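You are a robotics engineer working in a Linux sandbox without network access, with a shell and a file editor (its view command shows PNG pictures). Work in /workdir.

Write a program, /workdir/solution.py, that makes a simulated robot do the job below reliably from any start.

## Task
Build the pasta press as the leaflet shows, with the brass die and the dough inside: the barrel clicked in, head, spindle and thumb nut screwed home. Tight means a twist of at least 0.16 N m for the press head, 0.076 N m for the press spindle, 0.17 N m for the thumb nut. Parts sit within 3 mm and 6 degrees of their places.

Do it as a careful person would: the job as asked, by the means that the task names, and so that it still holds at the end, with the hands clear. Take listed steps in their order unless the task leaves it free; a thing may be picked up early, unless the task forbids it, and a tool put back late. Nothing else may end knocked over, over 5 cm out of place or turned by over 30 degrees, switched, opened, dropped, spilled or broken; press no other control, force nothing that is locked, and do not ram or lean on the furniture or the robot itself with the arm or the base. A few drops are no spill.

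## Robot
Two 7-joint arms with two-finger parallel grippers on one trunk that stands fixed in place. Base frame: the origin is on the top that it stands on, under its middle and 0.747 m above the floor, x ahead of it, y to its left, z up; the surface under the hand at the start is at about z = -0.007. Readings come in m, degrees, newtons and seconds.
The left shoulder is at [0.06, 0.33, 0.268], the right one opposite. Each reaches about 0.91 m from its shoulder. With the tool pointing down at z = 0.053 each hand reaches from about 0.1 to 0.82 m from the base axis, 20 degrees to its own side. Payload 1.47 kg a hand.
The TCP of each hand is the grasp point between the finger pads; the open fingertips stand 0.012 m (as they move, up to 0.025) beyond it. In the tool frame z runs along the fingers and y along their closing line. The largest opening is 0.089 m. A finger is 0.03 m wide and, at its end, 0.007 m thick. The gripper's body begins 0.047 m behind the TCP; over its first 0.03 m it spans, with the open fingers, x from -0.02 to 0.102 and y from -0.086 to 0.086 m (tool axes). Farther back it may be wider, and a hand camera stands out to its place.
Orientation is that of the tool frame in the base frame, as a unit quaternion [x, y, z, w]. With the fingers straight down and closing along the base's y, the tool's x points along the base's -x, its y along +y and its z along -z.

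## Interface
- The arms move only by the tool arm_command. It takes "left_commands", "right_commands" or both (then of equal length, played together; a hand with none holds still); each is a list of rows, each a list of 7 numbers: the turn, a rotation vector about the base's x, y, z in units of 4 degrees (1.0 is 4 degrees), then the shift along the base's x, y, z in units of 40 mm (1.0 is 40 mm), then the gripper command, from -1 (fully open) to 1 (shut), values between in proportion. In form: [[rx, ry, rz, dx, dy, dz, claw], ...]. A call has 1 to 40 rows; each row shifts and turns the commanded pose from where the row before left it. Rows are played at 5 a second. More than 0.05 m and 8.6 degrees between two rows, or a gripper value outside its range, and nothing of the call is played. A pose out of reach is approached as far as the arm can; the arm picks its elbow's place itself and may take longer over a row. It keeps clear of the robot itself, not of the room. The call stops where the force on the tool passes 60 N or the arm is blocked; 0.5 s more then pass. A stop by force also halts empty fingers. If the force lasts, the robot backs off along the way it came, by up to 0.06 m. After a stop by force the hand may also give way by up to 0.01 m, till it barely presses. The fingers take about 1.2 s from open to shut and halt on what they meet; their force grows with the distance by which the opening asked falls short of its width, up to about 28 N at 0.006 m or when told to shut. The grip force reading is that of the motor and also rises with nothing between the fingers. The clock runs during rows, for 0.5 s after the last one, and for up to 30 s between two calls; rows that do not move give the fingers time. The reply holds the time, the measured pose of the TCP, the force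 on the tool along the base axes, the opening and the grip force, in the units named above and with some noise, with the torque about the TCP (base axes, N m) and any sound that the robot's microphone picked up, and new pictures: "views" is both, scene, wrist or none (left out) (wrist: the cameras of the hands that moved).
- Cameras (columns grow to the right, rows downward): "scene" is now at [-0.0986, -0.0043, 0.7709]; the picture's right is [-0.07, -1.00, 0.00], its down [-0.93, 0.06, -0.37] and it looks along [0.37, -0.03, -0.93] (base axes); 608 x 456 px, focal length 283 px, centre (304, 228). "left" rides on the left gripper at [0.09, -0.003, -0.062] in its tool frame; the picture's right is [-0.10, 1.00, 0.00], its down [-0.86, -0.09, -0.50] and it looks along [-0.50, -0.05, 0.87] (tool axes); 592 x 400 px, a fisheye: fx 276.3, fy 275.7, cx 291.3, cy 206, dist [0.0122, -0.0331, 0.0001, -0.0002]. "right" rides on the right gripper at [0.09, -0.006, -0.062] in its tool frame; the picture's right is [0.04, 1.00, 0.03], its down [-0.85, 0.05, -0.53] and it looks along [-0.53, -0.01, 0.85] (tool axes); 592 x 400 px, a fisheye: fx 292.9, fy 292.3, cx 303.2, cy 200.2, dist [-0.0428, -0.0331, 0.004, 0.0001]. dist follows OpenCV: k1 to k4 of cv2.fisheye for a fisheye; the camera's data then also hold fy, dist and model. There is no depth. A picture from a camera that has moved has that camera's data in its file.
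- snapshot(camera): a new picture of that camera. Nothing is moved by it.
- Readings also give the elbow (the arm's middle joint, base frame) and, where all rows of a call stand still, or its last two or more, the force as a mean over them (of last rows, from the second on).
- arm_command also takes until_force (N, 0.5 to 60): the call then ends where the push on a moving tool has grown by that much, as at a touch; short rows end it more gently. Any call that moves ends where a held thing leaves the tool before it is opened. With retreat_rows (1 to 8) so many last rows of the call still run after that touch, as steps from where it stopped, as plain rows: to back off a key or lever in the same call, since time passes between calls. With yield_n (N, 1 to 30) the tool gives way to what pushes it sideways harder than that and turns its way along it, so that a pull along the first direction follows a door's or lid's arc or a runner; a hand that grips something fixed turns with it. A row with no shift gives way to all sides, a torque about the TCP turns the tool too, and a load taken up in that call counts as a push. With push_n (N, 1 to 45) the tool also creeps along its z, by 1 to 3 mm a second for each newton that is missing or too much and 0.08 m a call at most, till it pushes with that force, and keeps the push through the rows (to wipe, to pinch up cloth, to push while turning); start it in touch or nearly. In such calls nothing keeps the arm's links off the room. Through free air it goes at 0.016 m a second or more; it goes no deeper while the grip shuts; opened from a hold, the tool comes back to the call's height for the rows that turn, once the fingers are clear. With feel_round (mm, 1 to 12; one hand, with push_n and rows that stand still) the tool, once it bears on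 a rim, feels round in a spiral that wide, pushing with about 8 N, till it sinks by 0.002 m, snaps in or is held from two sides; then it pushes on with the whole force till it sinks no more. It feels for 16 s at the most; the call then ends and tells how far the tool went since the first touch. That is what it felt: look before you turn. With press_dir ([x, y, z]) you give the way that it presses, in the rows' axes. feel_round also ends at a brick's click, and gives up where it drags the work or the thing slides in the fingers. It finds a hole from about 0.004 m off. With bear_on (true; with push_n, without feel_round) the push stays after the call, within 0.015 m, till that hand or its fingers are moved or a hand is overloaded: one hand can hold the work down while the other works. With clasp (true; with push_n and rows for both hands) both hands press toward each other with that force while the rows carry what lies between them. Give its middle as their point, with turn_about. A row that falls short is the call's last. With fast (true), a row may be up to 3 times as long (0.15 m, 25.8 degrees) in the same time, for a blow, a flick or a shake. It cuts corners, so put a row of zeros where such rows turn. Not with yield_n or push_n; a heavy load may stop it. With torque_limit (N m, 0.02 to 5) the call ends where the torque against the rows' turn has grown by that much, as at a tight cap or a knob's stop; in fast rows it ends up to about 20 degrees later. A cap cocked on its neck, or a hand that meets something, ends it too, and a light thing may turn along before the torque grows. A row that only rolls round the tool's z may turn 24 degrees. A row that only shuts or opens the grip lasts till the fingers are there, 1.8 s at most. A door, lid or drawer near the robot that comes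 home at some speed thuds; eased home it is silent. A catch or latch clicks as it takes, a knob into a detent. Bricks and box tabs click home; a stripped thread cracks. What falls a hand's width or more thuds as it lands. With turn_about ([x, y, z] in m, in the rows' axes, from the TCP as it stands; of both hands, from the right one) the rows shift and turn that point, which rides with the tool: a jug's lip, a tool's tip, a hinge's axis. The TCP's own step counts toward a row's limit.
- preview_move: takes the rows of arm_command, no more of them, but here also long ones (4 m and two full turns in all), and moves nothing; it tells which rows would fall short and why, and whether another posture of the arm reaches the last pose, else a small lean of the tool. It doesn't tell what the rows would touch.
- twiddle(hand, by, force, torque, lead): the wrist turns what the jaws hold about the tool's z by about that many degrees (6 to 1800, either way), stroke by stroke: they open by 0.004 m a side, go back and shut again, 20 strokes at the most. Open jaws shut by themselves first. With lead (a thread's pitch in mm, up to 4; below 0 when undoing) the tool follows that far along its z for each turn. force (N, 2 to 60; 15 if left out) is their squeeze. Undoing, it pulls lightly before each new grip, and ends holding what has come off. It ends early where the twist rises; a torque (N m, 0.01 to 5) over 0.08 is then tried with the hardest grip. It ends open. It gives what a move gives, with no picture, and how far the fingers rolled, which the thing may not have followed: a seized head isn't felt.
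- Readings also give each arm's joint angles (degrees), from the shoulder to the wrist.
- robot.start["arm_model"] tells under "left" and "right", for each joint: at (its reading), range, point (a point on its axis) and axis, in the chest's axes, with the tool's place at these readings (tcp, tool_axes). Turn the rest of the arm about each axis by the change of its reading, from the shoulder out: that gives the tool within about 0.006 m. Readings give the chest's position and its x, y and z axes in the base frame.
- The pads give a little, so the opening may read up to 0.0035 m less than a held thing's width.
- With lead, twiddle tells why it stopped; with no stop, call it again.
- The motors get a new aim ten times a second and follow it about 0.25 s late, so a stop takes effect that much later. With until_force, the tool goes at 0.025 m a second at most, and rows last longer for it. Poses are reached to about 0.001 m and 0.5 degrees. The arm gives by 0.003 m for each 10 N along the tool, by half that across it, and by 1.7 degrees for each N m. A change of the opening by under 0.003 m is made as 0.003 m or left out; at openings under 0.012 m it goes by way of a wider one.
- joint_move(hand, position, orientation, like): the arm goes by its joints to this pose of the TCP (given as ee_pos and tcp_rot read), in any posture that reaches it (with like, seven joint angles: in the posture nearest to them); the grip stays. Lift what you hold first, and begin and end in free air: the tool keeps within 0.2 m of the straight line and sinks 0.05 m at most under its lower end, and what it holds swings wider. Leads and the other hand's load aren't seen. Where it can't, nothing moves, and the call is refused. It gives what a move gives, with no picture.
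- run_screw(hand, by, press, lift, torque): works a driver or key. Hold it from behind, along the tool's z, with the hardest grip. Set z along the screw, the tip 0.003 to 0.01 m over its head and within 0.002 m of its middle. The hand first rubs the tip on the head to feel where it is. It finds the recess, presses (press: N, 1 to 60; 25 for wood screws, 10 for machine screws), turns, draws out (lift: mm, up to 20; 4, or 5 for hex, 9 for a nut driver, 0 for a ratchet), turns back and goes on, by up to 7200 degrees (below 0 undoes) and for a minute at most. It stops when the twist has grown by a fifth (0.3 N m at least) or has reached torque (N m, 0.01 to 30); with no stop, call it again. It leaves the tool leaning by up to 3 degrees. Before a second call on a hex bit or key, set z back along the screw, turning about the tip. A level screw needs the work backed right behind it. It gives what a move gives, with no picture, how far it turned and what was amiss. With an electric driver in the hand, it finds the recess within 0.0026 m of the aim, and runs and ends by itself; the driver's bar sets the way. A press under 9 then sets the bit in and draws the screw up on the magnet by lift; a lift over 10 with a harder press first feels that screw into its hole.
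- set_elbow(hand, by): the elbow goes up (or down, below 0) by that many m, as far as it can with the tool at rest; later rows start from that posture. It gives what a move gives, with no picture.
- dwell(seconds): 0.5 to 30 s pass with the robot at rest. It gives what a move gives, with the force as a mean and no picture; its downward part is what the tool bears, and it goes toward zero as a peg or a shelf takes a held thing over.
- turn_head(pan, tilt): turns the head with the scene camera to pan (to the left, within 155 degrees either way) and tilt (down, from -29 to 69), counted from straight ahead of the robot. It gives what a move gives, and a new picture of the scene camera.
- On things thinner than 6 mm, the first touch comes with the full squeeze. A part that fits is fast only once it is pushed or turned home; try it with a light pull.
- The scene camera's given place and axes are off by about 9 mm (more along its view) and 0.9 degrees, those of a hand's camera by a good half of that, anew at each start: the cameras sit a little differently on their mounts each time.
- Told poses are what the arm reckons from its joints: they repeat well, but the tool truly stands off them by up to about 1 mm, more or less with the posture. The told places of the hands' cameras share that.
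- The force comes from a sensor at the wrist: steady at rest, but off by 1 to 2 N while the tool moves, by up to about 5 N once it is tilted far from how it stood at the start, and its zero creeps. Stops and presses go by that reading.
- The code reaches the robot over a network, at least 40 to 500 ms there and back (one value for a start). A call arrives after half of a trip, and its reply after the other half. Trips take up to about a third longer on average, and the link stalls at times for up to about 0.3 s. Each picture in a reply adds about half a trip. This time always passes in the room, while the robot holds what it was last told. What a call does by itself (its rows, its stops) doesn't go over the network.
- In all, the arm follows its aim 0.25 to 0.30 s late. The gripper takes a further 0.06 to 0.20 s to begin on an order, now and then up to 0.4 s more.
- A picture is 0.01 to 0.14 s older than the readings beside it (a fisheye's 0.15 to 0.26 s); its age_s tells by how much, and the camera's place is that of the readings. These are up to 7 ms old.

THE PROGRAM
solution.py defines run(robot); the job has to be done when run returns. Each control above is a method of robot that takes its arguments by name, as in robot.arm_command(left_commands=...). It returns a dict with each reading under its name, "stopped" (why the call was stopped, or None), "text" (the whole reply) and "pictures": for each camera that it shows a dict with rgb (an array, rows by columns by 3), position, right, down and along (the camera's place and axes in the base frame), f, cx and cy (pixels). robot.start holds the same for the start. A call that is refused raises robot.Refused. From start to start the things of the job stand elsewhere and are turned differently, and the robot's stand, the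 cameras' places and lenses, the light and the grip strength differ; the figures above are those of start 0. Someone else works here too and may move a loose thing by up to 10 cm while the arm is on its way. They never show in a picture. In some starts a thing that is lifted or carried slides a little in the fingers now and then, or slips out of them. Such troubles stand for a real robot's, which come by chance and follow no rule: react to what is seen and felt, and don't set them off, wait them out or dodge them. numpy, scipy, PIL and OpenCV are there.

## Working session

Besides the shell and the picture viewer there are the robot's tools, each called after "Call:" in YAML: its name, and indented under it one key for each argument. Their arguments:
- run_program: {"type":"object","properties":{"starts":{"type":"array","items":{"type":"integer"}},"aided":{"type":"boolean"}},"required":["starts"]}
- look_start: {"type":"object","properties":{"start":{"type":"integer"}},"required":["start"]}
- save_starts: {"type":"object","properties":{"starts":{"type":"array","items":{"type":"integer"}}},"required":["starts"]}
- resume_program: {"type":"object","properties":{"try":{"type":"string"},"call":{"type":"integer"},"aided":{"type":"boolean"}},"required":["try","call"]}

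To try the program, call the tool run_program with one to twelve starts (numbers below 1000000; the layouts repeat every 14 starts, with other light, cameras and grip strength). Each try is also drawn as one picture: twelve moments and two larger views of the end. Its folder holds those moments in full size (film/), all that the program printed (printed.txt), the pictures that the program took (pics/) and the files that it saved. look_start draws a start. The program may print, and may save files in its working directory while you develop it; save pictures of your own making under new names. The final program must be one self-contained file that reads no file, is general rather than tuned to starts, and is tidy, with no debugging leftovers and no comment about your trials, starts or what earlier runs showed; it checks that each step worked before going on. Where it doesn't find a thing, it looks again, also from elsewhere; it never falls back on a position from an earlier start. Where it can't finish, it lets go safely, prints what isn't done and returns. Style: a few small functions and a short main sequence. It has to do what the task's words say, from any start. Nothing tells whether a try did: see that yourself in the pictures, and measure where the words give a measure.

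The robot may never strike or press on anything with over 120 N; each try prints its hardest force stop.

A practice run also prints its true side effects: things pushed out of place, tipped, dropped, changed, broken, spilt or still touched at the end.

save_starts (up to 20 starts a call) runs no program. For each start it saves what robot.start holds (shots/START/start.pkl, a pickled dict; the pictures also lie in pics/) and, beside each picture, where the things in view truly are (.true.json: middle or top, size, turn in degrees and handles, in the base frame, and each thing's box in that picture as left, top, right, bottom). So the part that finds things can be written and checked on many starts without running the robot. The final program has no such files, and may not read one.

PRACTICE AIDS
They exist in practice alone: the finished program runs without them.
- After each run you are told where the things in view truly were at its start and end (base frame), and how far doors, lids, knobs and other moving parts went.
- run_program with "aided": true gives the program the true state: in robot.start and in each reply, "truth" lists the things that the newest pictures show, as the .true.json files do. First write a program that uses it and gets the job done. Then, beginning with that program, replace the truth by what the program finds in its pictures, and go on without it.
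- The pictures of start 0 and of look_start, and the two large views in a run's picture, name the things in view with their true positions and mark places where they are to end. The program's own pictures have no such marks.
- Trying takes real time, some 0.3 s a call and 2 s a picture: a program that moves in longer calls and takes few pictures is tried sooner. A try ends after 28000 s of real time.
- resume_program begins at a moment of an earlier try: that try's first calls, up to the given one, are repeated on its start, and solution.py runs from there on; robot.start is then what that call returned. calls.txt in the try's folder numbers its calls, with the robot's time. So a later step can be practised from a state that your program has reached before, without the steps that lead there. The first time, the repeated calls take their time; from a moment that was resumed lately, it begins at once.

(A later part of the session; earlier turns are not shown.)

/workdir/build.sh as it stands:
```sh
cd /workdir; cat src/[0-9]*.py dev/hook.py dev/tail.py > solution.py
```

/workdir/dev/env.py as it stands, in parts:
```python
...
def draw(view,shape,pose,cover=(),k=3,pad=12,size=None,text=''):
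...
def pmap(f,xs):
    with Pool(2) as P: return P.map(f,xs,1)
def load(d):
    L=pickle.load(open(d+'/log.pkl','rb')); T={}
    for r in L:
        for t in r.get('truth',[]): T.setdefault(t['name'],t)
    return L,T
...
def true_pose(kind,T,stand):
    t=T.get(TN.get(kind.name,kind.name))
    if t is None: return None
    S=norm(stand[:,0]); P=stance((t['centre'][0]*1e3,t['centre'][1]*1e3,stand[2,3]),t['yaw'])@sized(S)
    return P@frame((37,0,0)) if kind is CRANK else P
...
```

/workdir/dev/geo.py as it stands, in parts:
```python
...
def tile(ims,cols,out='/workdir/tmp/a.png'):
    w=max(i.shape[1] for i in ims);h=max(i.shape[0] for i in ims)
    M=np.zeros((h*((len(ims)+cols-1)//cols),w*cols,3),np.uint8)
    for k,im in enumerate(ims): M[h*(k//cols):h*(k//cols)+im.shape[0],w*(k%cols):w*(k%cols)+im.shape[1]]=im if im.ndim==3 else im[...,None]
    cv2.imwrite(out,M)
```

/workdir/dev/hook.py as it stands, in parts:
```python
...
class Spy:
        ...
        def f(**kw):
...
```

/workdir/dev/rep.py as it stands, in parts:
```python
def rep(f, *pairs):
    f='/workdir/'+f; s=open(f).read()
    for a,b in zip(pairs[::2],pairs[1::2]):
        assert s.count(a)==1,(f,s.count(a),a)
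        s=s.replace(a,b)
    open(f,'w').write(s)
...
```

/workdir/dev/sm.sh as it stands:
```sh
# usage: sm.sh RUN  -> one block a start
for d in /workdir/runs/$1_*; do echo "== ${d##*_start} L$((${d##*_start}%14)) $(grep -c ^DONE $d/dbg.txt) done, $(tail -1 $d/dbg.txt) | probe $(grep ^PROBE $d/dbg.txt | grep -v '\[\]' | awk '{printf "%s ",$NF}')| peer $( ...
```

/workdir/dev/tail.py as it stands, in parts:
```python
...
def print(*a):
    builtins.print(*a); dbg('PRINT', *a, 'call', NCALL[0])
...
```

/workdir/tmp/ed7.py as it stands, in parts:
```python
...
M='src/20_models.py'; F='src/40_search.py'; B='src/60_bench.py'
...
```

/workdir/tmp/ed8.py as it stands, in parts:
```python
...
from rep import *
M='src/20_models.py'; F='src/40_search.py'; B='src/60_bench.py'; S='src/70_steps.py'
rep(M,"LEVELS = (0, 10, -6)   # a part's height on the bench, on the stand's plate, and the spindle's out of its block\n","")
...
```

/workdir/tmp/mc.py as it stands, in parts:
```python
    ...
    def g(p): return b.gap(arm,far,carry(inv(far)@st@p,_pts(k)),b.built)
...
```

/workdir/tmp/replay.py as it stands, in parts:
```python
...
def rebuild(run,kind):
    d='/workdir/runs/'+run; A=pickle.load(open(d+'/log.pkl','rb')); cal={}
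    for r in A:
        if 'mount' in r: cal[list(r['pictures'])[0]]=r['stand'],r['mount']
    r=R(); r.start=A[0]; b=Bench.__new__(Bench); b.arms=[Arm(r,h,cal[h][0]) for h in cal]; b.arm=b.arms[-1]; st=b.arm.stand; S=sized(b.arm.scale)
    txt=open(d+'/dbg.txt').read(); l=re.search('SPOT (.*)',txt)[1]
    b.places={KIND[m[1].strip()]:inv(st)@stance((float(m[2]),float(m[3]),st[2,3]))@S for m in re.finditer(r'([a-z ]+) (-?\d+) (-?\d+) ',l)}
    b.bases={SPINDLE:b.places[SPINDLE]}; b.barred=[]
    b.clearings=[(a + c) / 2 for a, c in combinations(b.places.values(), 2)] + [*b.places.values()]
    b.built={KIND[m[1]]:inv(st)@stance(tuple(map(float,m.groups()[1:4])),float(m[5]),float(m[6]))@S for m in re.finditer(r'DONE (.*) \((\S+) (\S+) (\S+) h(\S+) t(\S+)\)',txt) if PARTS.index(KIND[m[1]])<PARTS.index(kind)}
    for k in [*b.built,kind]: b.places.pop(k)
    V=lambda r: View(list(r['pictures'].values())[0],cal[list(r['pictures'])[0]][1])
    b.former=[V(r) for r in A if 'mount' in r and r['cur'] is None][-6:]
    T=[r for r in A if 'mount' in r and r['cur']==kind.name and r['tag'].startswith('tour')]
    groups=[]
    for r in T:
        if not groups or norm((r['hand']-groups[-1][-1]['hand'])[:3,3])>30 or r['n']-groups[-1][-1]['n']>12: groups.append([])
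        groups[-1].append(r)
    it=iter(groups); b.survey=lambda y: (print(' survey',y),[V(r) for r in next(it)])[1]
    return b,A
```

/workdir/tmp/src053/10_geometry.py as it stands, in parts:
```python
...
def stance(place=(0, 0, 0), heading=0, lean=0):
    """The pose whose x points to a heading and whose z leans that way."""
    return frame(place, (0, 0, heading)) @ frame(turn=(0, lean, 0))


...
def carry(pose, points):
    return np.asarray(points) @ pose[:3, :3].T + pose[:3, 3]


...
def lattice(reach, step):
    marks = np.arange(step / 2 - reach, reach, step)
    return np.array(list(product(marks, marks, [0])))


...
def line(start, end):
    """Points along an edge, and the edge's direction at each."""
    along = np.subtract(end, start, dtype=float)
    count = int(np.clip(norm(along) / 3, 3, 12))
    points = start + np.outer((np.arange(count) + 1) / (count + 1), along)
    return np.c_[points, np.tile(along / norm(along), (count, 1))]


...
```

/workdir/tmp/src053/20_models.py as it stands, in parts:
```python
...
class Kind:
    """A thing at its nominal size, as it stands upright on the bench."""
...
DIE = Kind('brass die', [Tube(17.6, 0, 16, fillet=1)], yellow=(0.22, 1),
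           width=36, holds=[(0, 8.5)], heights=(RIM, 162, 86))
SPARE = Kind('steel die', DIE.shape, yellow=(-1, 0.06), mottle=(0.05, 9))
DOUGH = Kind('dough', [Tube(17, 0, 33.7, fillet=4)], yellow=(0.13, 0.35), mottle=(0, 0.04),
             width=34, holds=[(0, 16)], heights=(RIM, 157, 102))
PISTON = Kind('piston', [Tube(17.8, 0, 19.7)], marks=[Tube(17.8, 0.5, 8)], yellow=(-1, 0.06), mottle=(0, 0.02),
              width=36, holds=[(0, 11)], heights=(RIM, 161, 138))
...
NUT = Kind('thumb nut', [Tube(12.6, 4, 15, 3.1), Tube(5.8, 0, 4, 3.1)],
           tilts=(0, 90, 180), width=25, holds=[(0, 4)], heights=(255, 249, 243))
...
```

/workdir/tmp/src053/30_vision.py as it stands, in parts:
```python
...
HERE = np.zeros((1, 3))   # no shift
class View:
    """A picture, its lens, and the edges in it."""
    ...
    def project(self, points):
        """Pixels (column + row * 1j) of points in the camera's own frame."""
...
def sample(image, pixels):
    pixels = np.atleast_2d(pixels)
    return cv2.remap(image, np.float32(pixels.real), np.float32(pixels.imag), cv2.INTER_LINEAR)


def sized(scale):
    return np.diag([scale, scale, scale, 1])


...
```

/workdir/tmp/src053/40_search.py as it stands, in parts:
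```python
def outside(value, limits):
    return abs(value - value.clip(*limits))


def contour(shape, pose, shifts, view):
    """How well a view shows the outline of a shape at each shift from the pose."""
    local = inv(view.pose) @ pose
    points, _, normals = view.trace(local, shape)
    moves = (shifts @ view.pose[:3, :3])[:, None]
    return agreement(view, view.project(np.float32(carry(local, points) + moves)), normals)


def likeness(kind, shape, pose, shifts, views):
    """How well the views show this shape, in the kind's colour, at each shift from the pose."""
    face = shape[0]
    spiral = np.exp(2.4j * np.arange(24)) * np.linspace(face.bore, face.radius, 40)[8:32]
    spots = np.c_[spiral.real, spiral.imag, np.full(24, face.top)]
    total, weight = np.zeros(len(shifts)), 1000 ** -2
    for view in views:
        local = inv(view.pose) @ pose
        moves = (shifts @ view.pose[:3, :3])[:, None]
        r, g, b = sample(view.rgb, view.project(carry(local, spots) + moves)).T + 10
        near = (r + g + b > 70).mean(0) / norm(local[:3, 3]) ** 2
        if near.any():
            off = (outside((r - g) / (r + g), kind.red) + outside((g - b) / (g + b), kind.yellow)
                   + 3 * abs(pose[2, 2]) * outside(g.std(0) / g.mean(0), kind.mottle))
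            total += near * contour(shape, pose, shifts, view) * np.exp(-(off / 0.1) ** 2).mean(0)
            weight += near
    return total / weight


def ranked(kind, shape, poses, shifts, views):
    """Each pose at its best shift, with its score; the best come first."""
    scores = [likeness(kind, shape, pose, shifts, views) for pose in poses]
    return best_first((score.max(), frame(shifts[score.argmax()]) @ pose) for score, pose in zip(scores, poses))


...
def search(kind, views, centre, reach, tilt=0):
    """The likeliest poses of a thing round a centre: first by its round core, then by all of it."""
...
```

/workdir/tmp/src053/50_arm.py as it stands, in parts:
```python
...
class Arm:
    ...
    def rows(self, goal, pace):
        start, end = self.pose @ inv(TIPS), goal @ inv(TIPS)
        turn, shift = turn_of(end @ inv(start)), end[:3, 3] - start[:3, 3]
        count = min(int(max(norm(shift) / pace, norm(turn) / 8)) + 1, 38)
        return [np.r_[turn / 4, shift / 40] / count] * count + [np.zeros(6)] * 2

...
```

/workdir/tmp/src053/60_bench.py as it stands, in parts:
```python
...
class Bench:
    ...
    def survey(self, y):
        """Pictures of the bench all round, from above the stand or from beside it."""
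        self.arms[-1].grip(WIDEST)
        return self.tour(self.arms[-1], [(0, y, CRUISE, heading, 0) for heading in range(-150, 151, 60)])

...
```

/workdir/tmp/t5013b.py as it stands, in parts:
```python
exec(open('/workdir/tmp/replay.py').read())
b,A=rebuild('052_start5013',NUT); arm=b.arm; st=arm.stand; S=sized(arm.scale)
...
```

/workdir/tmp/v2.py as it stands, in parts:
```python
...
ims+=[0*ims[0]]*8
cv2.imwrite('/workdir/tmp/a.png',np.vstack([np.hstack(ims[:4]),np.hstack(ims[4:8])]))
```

```bash
cd /workdir && sh dev/sm.sh 053 | cut -c1-230; grep -n "SPOT\|IDENT\|SUSP\|CAL" runs/053_start5030/dbg.txt | head -30 | cut -c1-330; cat dev/hook.py | grep -n "SPOT" 
```

```text
== 4007 L3 8 done, real 2893 cpu 663 | probe -0.1 -0.6 10.9 -0.3 -0.5 -0.5 | peer -0.06 0.31 0.12 0.00 | 0.44 0.55 | rubs 0
PRINT barrel: it is not where it was call 160
PRINT The pasta press is built. call 740
== 5001 L3 8 done, real 2971 cpu 838 | probe 0.0 0.2 -0.2 0.2 -0.1 -0.1 | peer -0.03 0.41 0.17 0.04 | 0.48 0.50 | rubs 1
PRINT crank: it slipped out of the fingers call 527
PRINT The pasta press is built. call 741
== 5013 L1 8 done, real 2031 cpu 195 | probe 0.4 -0.4 -0.2 -0.2 0.4 0.2 | peer 0.11 0.50 0.25 0.07 | 0.55 0.67 | rubs 0
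PRINT The pasta press is built. call 598
== 5026 L0 8 done, real 2459 cpu 307 | probe -0.1 0.8 -0.1 0.2 0.2 0.2 | peer -0.02 0.41 0.16 0.01 | 0.43 0.56 | rubs 0
PRINT crank: it has to be set down and taken anew call 542
PRINT The pasta press is built. call 721
== 5028 L2 8 done, real 2192 cpu 223 | probe 0.3 0.1 20.4 0.2 0.1 0.2 | peer 0.03 0.47 0.25 0.07 | 0.51 0.56 | rubs 0
PRINT The pasta press is built. call 667
== 5030 L4 1 done, real 2462 cpu 756 | probe -0.5 0.0 0.3 | peer 0.06 0.05 0.05 0.05 | | rubs 0
PRINT brass die: it is not seen in the barrel call 381
PRINT brass die: it is not seen in the barrel call 566
PRINT brass die: it is not seen in the barrel call 754
PRINT Stopped, as the brass die could not be fitted. Not fitted: brass die, dough, piston, head, spindle, crank, thumb nut call 756
== 5032 L6 8 done, real 2185 cpu 214 | probe 0.1 -0.1 24.2 0.6 0.9 0.9 | peer 0.02 0.39 0.19 0.07 | 0.39 0.48 | rubs 2
PRINT piston: it is not where it was call 210
PRINT The pasta press is built. call 627
== 5034 L8 8 done, real 2301 cpu 247 | probe 0.6 -0.0 16.3 -0.3 -0.5 -0.2 | peer -0.01 0.38 0.16 0.02 | 0.51 0.56 | rubs 0
237 let_go/grip/rest l t513 (189.0 -39.7 174.4 h-56.2 t16.4) F 0.47 0.63 -0.79 w51.2 0.1 heard: thud
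PRINT The pasta press is built. call 680
== 5037 L11 8 done, real 2553 cpu 314 | probe 1.1 0.5 -0.2 0.3 0.0 0.3 | peer -0.00 0.34 0.16 0.02 | 0.52 0.60 | rubs 0
PRINT crank: it has to be set down and taken anew call 533
PRINT The pasta press is built. call 726
== 5039 L13 8 done, real 2351 cpu 225 | probe -0.0 0.4 20.8 0.9 1.2 1.2 | peer 0.05 0.45 0.20 0.06 | 0.47 0.60 | rubs 3
PRINT dough: it is not where it was call 168
PRINT The pasta press is built. call 645
48:CAL right (202.9 -27.4 -9.1 h-3.9 t0.0) S 0.925
96:CAL left (203.0 -29.7 -9.4 h-3.7 t0.0) S 0.927
116:SPOT piston 186 229 0.83; dough 312 97 0.79; thumb nut 78 -136 0.75; head 171 -177 0.63; barrel 119 13 0.62; spindle 262 -205 0.60; crank 91 -249 0.53; steel die 100 106 0.66;
184:SPOT steel die 100 106 1.00; piston 186 229 0.86; dough 312 97 0.79; thumb nut 78 -136 0.70; head 171 -177 0.68; spindle 262 -205 0.56; crank 90 -249 0.52;
204:SPOT steel die 100 106 1.00; piston 186 229 0.93; dough 312 97 0.83; thumb nut 78 -136 0.70; head 170 -177 0.63; spindle 262 -205 0.55; crank 91 -249 0.50;
223:IDENT brass die 0.36 (262.9 -31.8 -9.1 h-3.8 t0.0) TRUE 231 67 z-10..5 yaw -105 tilt 0
242:IDENT brass die 0.34 (179.3 15.1 6.9 h-3.9 t91.9) TRUE 231 67 z-10..5 yaw -105 tilt 0
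263:SPOT steel die 100 106 1.00; piston 186 229 0.85; dough 312 97 0.81; thumb nut 78 -136 0.71; head 170 -177 0.66; spindle 262 -205 0.58; crank 90 -249 0.56;
281:IDENT brass die 0.35 (260.6 -29.0 -9.1 h-3.8 t0.0) TRUE 231 67 z-10..5 yaw -105 tilt 0
298:IDENT brass die 0.23 (177.4 -83.7 7.1 h-95.7 t90.5) TRUE 231 67 z-10..5 yaw -105 tilt 0
335:SPOT steel die 100 106 1.00; piston 186 229 0.85; dough 312 97 0.79; thumb nut 78 -136 0.71; head 172 -177 0.67; spindle 262 -205 0.56; crank 90 -249 0.55;
355:SPOT steel die 100 106 1.00; piston 186 229 0.93; dough 312 97 0.83; thumb nut 78 -136 0.71; head 171 -177 0.62; spindle 262 -205 0.55; crank 90 -249 0.52;
372:IDENT brass die 0.35 (262.7 -31.9 -9.1 h-3.9 t0.0) TRUE 231 67 z-10..5 yaw -105 tilt 0
390:IDENT brass die 0.38 (164.2 9.5 6.9 h-4.0 t87.6) TRUE 231 67 z-10..5 yaw -105 tilt 0
412:SPOT steel die 100 106 1.00; piston 186 229 0.85; dough 312 97 0.81; thumb nut 78 -136 0.71; head 171 -177 0.65; spindle 262 -205 0.58; crank 90 -249 0.56;
430:IDENT brass die 0.37 (260.7 -29.3 -9.1 h-3.8 t0.0) TRUE 231 67 z-10..5 yaw -105 tilt 0
447:IDENT brass die 0.20 (177.5 -82.0 7.2 h84.5 t83.8) TRUE 231 67 z-10..5 yaw -105 tilt 0
484:SPOT steel die 100 106 1.00; piston 186 229 0.84; dough 312 97 0.79; thumb nut 78 -136 0.71; head 172 -177 0.68; spindle 262 -206 0.54; crank 90 -249 0.54;
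504:SPOT steel die 100 106 1.00; piston 186 229 0.93; dough 312 97 0.84; thumb nut 78 -136 0.72; head 171 -177 0.62; spindle 262 -206 0.56; crank 90 -249 0.51; brass die 258 -30 0.37;
522:IDENT brass die 0.35 (263.1 -31.6 -9.1 h-3.8 t0.0) TRUE 231 67 z-10..5 yaw -105 tilt 0
540:IDENT brass die 0.39 (164.0 9.2 6.9 h-3.9 t87.5) TRUE 231 67 z-10..5 yaw -105 tilt 0
563:SPOT steel die 100 106 1.00; piston 186 229 0.85; dough 312 95 0.81; thumb nut 78 -136 0.72; head 171 -177 0.66; spindle 262 -205 0.57; crank 90 -249 0.57;
581:IDENT brass die 0.36 (260.5 -29.2 -9.1 h-3.8 t0.0) TRUE 231 67 z-10..5 yaw -105 tilt 0
599:IDENT brass die 0.26 (177.5 -84.2 7.1 h-94.4 t92.8) TRUE 231 67 z-10..5 yaw -105 tilt 0
```

```bash
cd /workdir && cat > tmp/t5030.py <<'E'
exec(open('/workdir/tmp/replay.py').read().replace("b.places.pop(k)\n","b.places.pop(k,0)\n"))
b,A=rebuild('053_start5030',DIE); arm=b.arm; st=arm.stand; S=sized(arm.scale)
V=b.survey(0); true=stance((231,67,st[2,3]))@S
print([(round(s,2),p[:2,3].round()) for s,p in search(DIE,V,st,390)])
print([(round(s,2),p[:2,3].round()) for s,p in search(DIE,V,true,30)])
k2=Kind('x',DIE.shape); r=search(k2,V,true,30); print([(round(s,2),p[:2,3].round()) for s,p in r]); p=r[0][1]
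ims=[]
for v in V:
    local=inv(v.pose)@p; c=sample(v.rgb,v.project(carry(local,lattice(8,2)+(0,0,16))))[0]+10; r_,g,bl=c.T
    print('contour %.2f'%contour(DIE.shape,p,HERE,v)[0],c.mean(0),'yellow %.2f'%((g-bl)/(g+bl)).mean(),'mottle %.2f'%(g.std()/g.mean()))
    ims.append(draw(v,DIE.shape,p,pad=45,size=300))
cv2.imwrite('/workdir/tmp/a.png',tile(ims,3))
E
OMP_NUM_THREADS=1 python tmp/t5030.py
```

```text
 survey 0
[(np.float64(0.39), array([  78., -133.])), (np.float64(0.35), array([ 168., -170.])), (np.float64(0.33), array([ 170., -188.])), (np.float64(0.33), array([255., -37.]))]
[(np.float64(0.36), array([230.,  68.]))]
[(np.float64(0.89), array([232.,  66.]))]
contour 0.93 [243.5073 229.7081 196.8417] yellow 0.08 mottle 0.04
contour 0.91 [240.9698 225.8044 185.5025] yellow 0.10 mottle 0.04
contour 0.84 [236.8651 219.3148 186.2319] yellow 0.08 mottle 0.05
contour 0.91 [236.7885 213.1895 134.6713] yellow 0.23 mottle 0.05
contour 0.92 [241.9092 224.9684 150.551 ] yellow 0.20 mottle 0.05
contour 0.98 [245.8829 237.6055 210.6739] yellow 0.06 mottle 0.05Traceback (most recent call last):
  File "/workdir/tmp/t5030.py", line 12, in <module>
    cv2.imwrite('/workdir/tmp/a.png',tile(ims,3))
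    ~~~~~~~~~~~^^^^^^^^^^^^^^^^^^^^^^^^^^^^^^^^^^
cv2.error: OpenCV(4.12.0) /io/opencv/modules/imgcodecs/src/loadsave.cpp:1146: error: (-215:Assertion failed) !_img.empty() in function 'imwrite'
```

View /workdir/tmp/a.png

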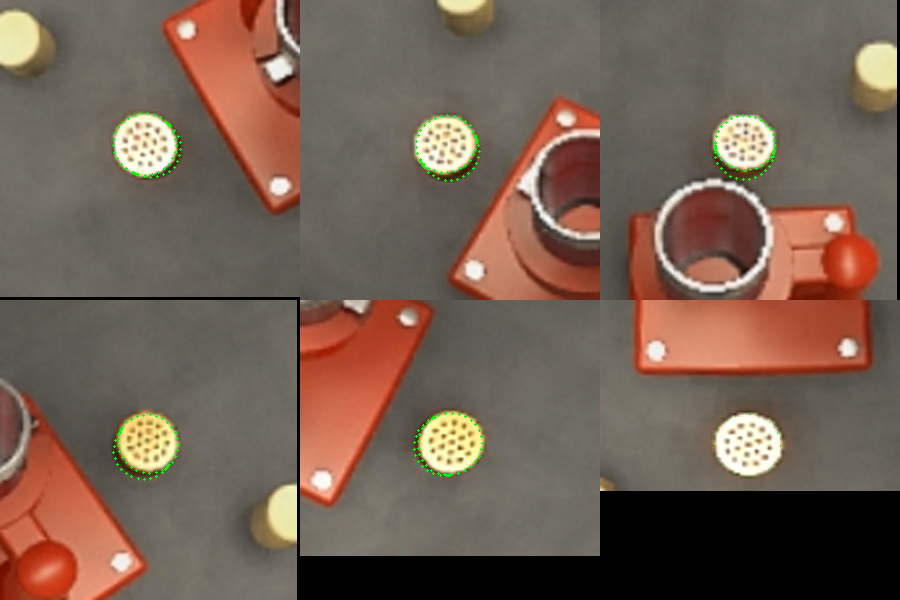

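```bash
cd /workdir && ls runs/*/log.pkl | wc -l; ls runs/*/log.pkl | sed 's/.*start//;s/\/.*//' | sort -u | wc -l; sed -n 30,80p dev/env.py; grep -n "def tile" -A12 dev/geo.py; for d in runs/0[45]*; do echo -n "$(grep ^PEER $d/dbg.txt 2>/dev/null| awk '{printf "%s ",$NF}')|"; done | tr '|' '\n' | awk 'NF==4{print $2-$1,$2-$3,$3-$4}' | python -c "
import sys,numpy as np
a=np.loadtxt(sys.stdin); print(len(a)); print(np.sort(a,0)[:6].T)"
```

```text
190
96
                cols.append(((v.project(carry(local,B[idx]))-px)/n).real*1e4 if len(B)==len(A) else 0*t)
            J.append(np.transpose(cols));R.append(((px-f)/n).real);W.append(t)
        J=np.vstack(J);R=np.concatenate(R);W=np.concatenate(W)/(1+(R/(1.5 if it<3 else .7))**2)
        H=J.T*W@J; p-=np.linalg.solve(H+.3*np.eye(len(p)),J.T@(W*R))
    return p
import json
STARTS=sorted((int(d) for d in os.listdir('/workdir/shots')),key=lambda s:(s%14,s))
def shot(s):
    st=pickle.load(open(f'/workdir/shots/{s}/start.pkl','rb')); T={}
    for f in glob.glob(f'/workdir/shots/{s}/pics/*.true.json'):
        for t in json.load(open(f))['things']: T[t['name']]=t
    return st,T
cv2.setNumThreads(1)
from multiprocessing import Pool
def pmap(f,xs):
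    with Pool(2) as P: return P.map(f,xs,1)
def load(d):
    L=pickle.load(open(d+'/log.pkl','rb')); T={}
    for r in L:
        for t in r.get('truth',[]): T.setdefault(t['name'],t)
    return L,T
SURV=sorted(glob.glob('/workdir/runs/02[67]_*'))
TN={'barrel':'press barrel','dough':'pasta dough','piston':'press piston','head':'press head','spindle':'press spindle','crank':'press crank'}
def true_pose(kind,T,stand):
    t=T.get(TN.get(kind.name,kind.name))
    if t is None: return None
    S=norm(stand[:,0]); P=stance((t['centre'][0]*1e3,t['centre'][1]*1e3,stand[2,3]),t['yaw'])@sized(S)
    return P@frame((37,0,0)) if kind is CRANK else P
def survey_views(d,hands=('left','right'),pick=lambda vp:True):
    L,T=load(d); C=pickle.load(open('/workdir/tmp/cals.pkl','rb'))[d]
    V=[]
    for h in hands:
        for r in L:
            if h in C and 'vp' in r and h in r['pictures'] and pick(r['vp']):
                v=View(r['pictures'][h],C[h][1]); v.vp=r['vp']; v.h=h; V.append(v)
    return V,T,C
KIND={k.name:k for k in PARTS+[SPARE]}
def looks(run,tagpart=''):
    for d in sorted(glob.glob(f'/workdir/runs/{run}*')):
        for r in pickle.load(open(d+'/log.pkl','rb')):
            if 'mount' in r and tagpart in r['tag']:
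                r['s']=d.split('start')[1]; yield r
def vw(r): return View(list(r['pictures'].values())[0],r['mount'])
def tr(r,kind): return {t['name']:t for t in r['truth']}.get(TN.get(kind.name,kind.name))
def tp(r,kind): return true_pose(kind,{t['name']:t for t in r['truth']},r['stand'])
35:def tile(ims,cols,out='/workdir/tmp/a.png'):
36-    w=max(i.shape[1] for i in ims);h=max(i.shape[0] for i in ims)
37-    M=np.zeros((h*((len(ims)+cols-1)//cols),w*cols,3),np.uint8)
38-    for k,im in enumerate(ims): M[h*(k//cols):h*(k//cols)+im.shape[0],w*(k%cols):w*(k%cols)+im.shape[1]]=im if im.ndim==3 else im[...,None]
39-    cv2.imwrite(out,M)
83
[[-0.01  0.28  0.31  0.31  0.32  0.32]
 [-0.15  0.    0.    0.13  0.14  0.14]
 [-0.01  0.    0.11  0.12  0.12  0.12]]
```

```bash
cd /workdir && cat > tmp/col.py <<'E'
exec(open('/workdir/dev/env.py').read())
D={}
for d in sorted(glob.glob('/workdir/runs/0[3-9]*/log.pkl')): D[int(d.split('start')[1].split('/')[0].split('_')[0])]=d
def prep(s):
    A=pickle.load(open(D[s],'rb')); cal={}; T={}
    for r in A:
        if 'mount' in r: cal[list(r['pictures'])[0]]=r['stand'],r['mount']
    R=[r for r in A if 'mount' in r and r.get('cur',1) is None]
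    if len(R)<16: return None
    h=list(R[-1]['pictures'])[0]; R=[r for r in R if h in r['pictures']][4:]
    for r in [A[0]]+R:
        for t in r.get('truth',[]): T[t['name']]=t
    if not T: return None
    pickle.dump(([r['pictures'][h] for r in R],*cal[h],T),open(f'/workdir/tmp/sv/{s}.pkl','wb')); return s
os.makedirs('/workdir/tmp/sv',exist_ok=True)
if __name__=='__main__':
    r=[s for s in pmap(prep,sorted(D)) if s is not None]; print(len(r),r)
E
OMP_NUM_THREADS=1 python tmp/col.py; du -sh tmp/sv; df -h /workdir | tail -1
cat > tmp/col2.py <<'E'
exec(open('/workdir/dev/env.py').read())
def sv(s):
    P,st,m,T=pickle.load(open(f'/workdir/tmp/sv/{s}.pkl','rb')); return [View(p,m) for p in P],st,T
SV=sorted(int(f[:-4]) for f in os.listdir('/workdir/tmp/sv'))
def one(s):
    V,st,T=sv(s); out={}
    for k in (DIE,SPARE,PISTON,DOUGH,NUT):
        p=true_pose(k,T,st)
        if p is None: continue
        p=ranked(Kind('x',k.shape),k.shape,[p],lattice(4,1),V)[0][1]; face=k.shape[0]
        spiral=np.exp(2.4j*np.arange(24))*np.linspace(face.bore,face.radius,40)[8:32]; spots=np.c_[spiral.real,spiral.imag,np.full(24,face.top)]; rows=[]
        for v in V:
            local=inv(v.pose)@p; r,g,b=sample(v.rgb,v.project(carry(local,spots)))[0].T+10
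            rows.append((r.mean(),g.mean(),b.mean(),((g-b)/(g+b)).mean(),g.std()/g.mean(),contour(k.shape,p,HERE,v)[0],norm(local[:3,3]),(r+g+b>70).mean()))
        out[k.name]=np.array(rows)
    return out
if __name__=='__main__': pickle.dump(dict(zip(SV,pmap(one,SV))),open('/workdir/tmp/col.pkl','wb'))
E
OMP_NUM_THREADS=1 python tmp/col2.py; python - <<'E'
import pickle,numpy as np,cv2
D=pickle.load(open('/workdir/tmp/col.pkl','rb'))
im=np.full((600,1200,3),255,np.uint8)
C={'brass die':(0,140,255),'steel die':(0,0,0),'piston':(255,0,0),'dough':(0,180,0)}
for s,o in D.items():
    for k,c in C.items():
        for r in o.get(k,[]):
            if r[5]>.5 and r[7]>.9:
                cv2.circle(im,(int(r[1]*2.2),int(450-r[3]*800)),2,c,-1); cv2.circle(im,(620+int(min(r[4],.28)*2000),int(450-r[3]*800)),2,c,-1)
for y in (0,.1,.2,.3,.4): cv2.line(im,(0,int(450-y*800)),(1200,int(450-y*800)),(200,200,200)); cv2.putText(im,str(y),(0,int(450-y*800)),0,.4,0)
for g in (100,150,200,250): cv2.putText(im,'g'+str(g),(int(g*2.2),590),0,.4,0)
for m in (0,.05,.1,.2): cv2.putText(im,'m'+str(m),(620+int(m*2000),590),0,.4,0)
cv2.imwrite('/workdir/tmp/b.png',im)
E
```

```text
58 [100, 102, 105, 107, 109, 112, 113, 115, 120, 126, 127, 145, 200, 201, 203, 204, 205, 207, 208, 1002, 1005, 1006, 1009, 1010, 1012, 1013, 2002, 2003, 2004, 2005, 2006, 2007, 2009, 2010, 2013, 3015, 4004, 4005, 4006, 4007, 4008, 4009, 4011, 4013, 4015, 4016, 5001, 5005, 5010, 5012, 5013, 5014, 5023, 5026, 5028, 5030, 5034, 5037]
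469M	tmp/sv
/dev/vda        252G   18G   64G  22% /
```

View /workdir/tmp/b.png

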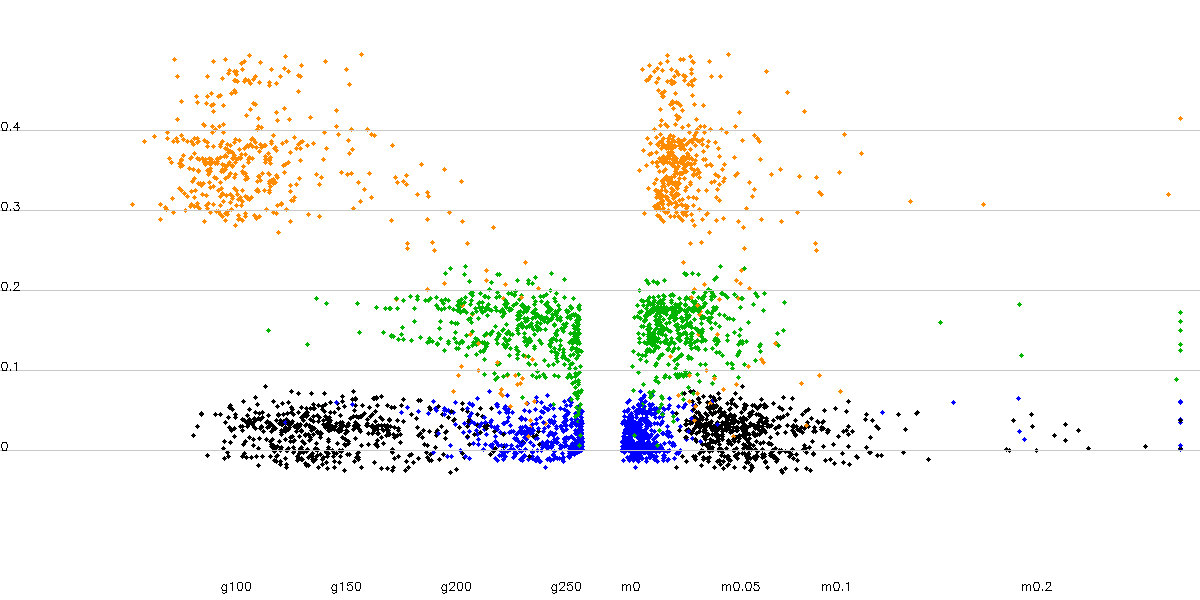

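```bash
cd /workdir && python - <<'E'
import sys; sys.path.insert(0,'dev')
from rep import *
rep('src/40_search.py','''            off = (outside((r - g) / (r + g), kind.red) + outside((g - b) / (g + b), kind.yellow)
''','''            glare = np.interp(r, (200, 235), (1, 2))   # it washes the yellow out
            off = (outside((r - g) / (r + g), kind.red) + outside((g - b) / (g + b), kind.yellow) / glare
''')
E
cat > tmp/col3.py <<'E'
exec(open('/workdir/tmp/col2.py').read().split('def one')[0])
def one(s):
    V,st,T=sv(s); out=[]
    for k in (DIE,DOUGH,PISTON,SPARE):
        p=true_pose(k,T,st); F=search(k,V,st,390)
        if p is None: out+=[9,0]; continue
        ok=[norm((q-p)[:2,3])<8 for _,q in F]; far=[norm((q-p)[:2,3])>28 for _,q in F]
        out+=[max([0]+[f[0] for f,o in zip(F,ok) if o]),max([0]+[f[0] for f,o in zip(F,far) if o])]
    return out
if __name__=='__main__':
    R=np.array(pmap(one,SV))
    for i,n in enumerate(('die','dough','piston','spare')):
        print(n,'lowest true',[(SV[j],*R[j,2*i:2*i+2].round(2).tolist()) for j in R[:,2*i].argsort()[:5]],'least margin',[(SV[j],*R[j,2*i:2*i+2].round(2).tolist()) for j in (R[:,2*i]-R[:,2*i+1]).argsort()[:5]])
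E
time OMP_NUM_THREADS=1 python tmp/col3.py
```

```text
die lowest true [(5030, 0.6, 0.52), (4008, 0.61, 0.4), (5026, 0.64, 0.41), (126, 0.65, 0.5), (115, 0.65, 0.41)] least margin [(208, 0.68, 0.61), (5030, 0.6, 0.52), (5023, 0.74, 0.62), (2006, 0.74, 0.61), (5001, 0.67, 0.53)]
dough lowest true [(5014, 0.47, 0.32), (100, 0.54, 0.29), (4006, 0.55, 0.35), (5028, 0.55, 0.35), (1010, 0.56, 0.26)] least margin [(5014, 0.47, 0.32), (113, 0.62, 0.44), (127, 0.62, 0.43), (1009, 0.62, 0.43), (5013, 0.67, 0.48)]
piston lowest true [(107, 0.59, 0.27), (4013, 0.63, 0.28), (4016, 0.65, 0.42), (5037, 0.65, 0.25), (102, 0.66, 0.3)] least margin [(4016, 0.65, 0.42), (4009, 0.75, 0.46), (204, 0.75, 0.46), (107, 0.59, 0.27), (208, 0.68, 0.35)]
spare lowest true [(5026, 0.57, 0.49), (105, 0.61, 0.54), (109, 0.63, 0.51), (4004, 0.63, 0.46), (205, 0.63, 0.57)] least margin [(2006, 0.64, 0.67), (5030, 0.66, 0.66), (102, 0.67, 0.65), (115, 0.65, 0.61), (205, 0.63, 0.57)]
real	7m42.905s
user	14m34.382s
sys	0m1.545s
```

```bash
cd /workdir && cat > tmp/col4.py <<'E'
exec(open('/workdir/tmp/col2.py').read().split('def one')[0])
KS=(DIE,DOUGH,PISTON,SPARE,NUT)
def one(s):
    V,st,T=sv(s); M=np.zeros((5,5))
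    for j,on in enumerate(KS):
        p=true_pose(on,T,st)
        if p is None: M[j,j]=9; continue
        for i,k in enumerate(KS): M[i,j]=likeness(k,k.shape,p,lattice(21,2),V).max()
    return M
if __name__=='__main__':
    R=np.array(pmap(one,SV))
    for i,k in enumerate(KS):
        for j,on in enumerate(KS):
            if i!=j:
                m=R[:,j,j]-R[:,i,j]; m2=np.maximum(R[:,j,j],R[:,i,i])-R[:,i,j]
                if m.min()<.15: print(k.name,'on',on.name,[(SV[n],round(float(m[n]),2)) for n in m.argsort()[:4]],'both',m2.min().round(2))
E
time OMP_NUM_THREADS=1 python tmp/col4.py
```

```text
brass die on dough [(5010, 0.06), (4013, 0.09), (5013, 0.09), (2003, 0.11)] both 0.14
steel die on brass die [(5030, -0.07), (4008, 0.12), (102, 0.32), (200, 0.37)] both -0.01
steel die on dough [(1009, 0.1), (2010, 0.14), (5014, 0.17), (5037, 0.18)] both 0.21
steel die on piston [(102, 0.02), (107, 0.08), (5037, 0.1), (200, 0.13)] both 0.02
real	0m31.095s
user	0m56.362s
sys	0m2.230s
```

```bash
cd /workdir && sh build.sh; rm -rf tmp/src054; cp -r src tmp/src054
```

```text
(no output)
```

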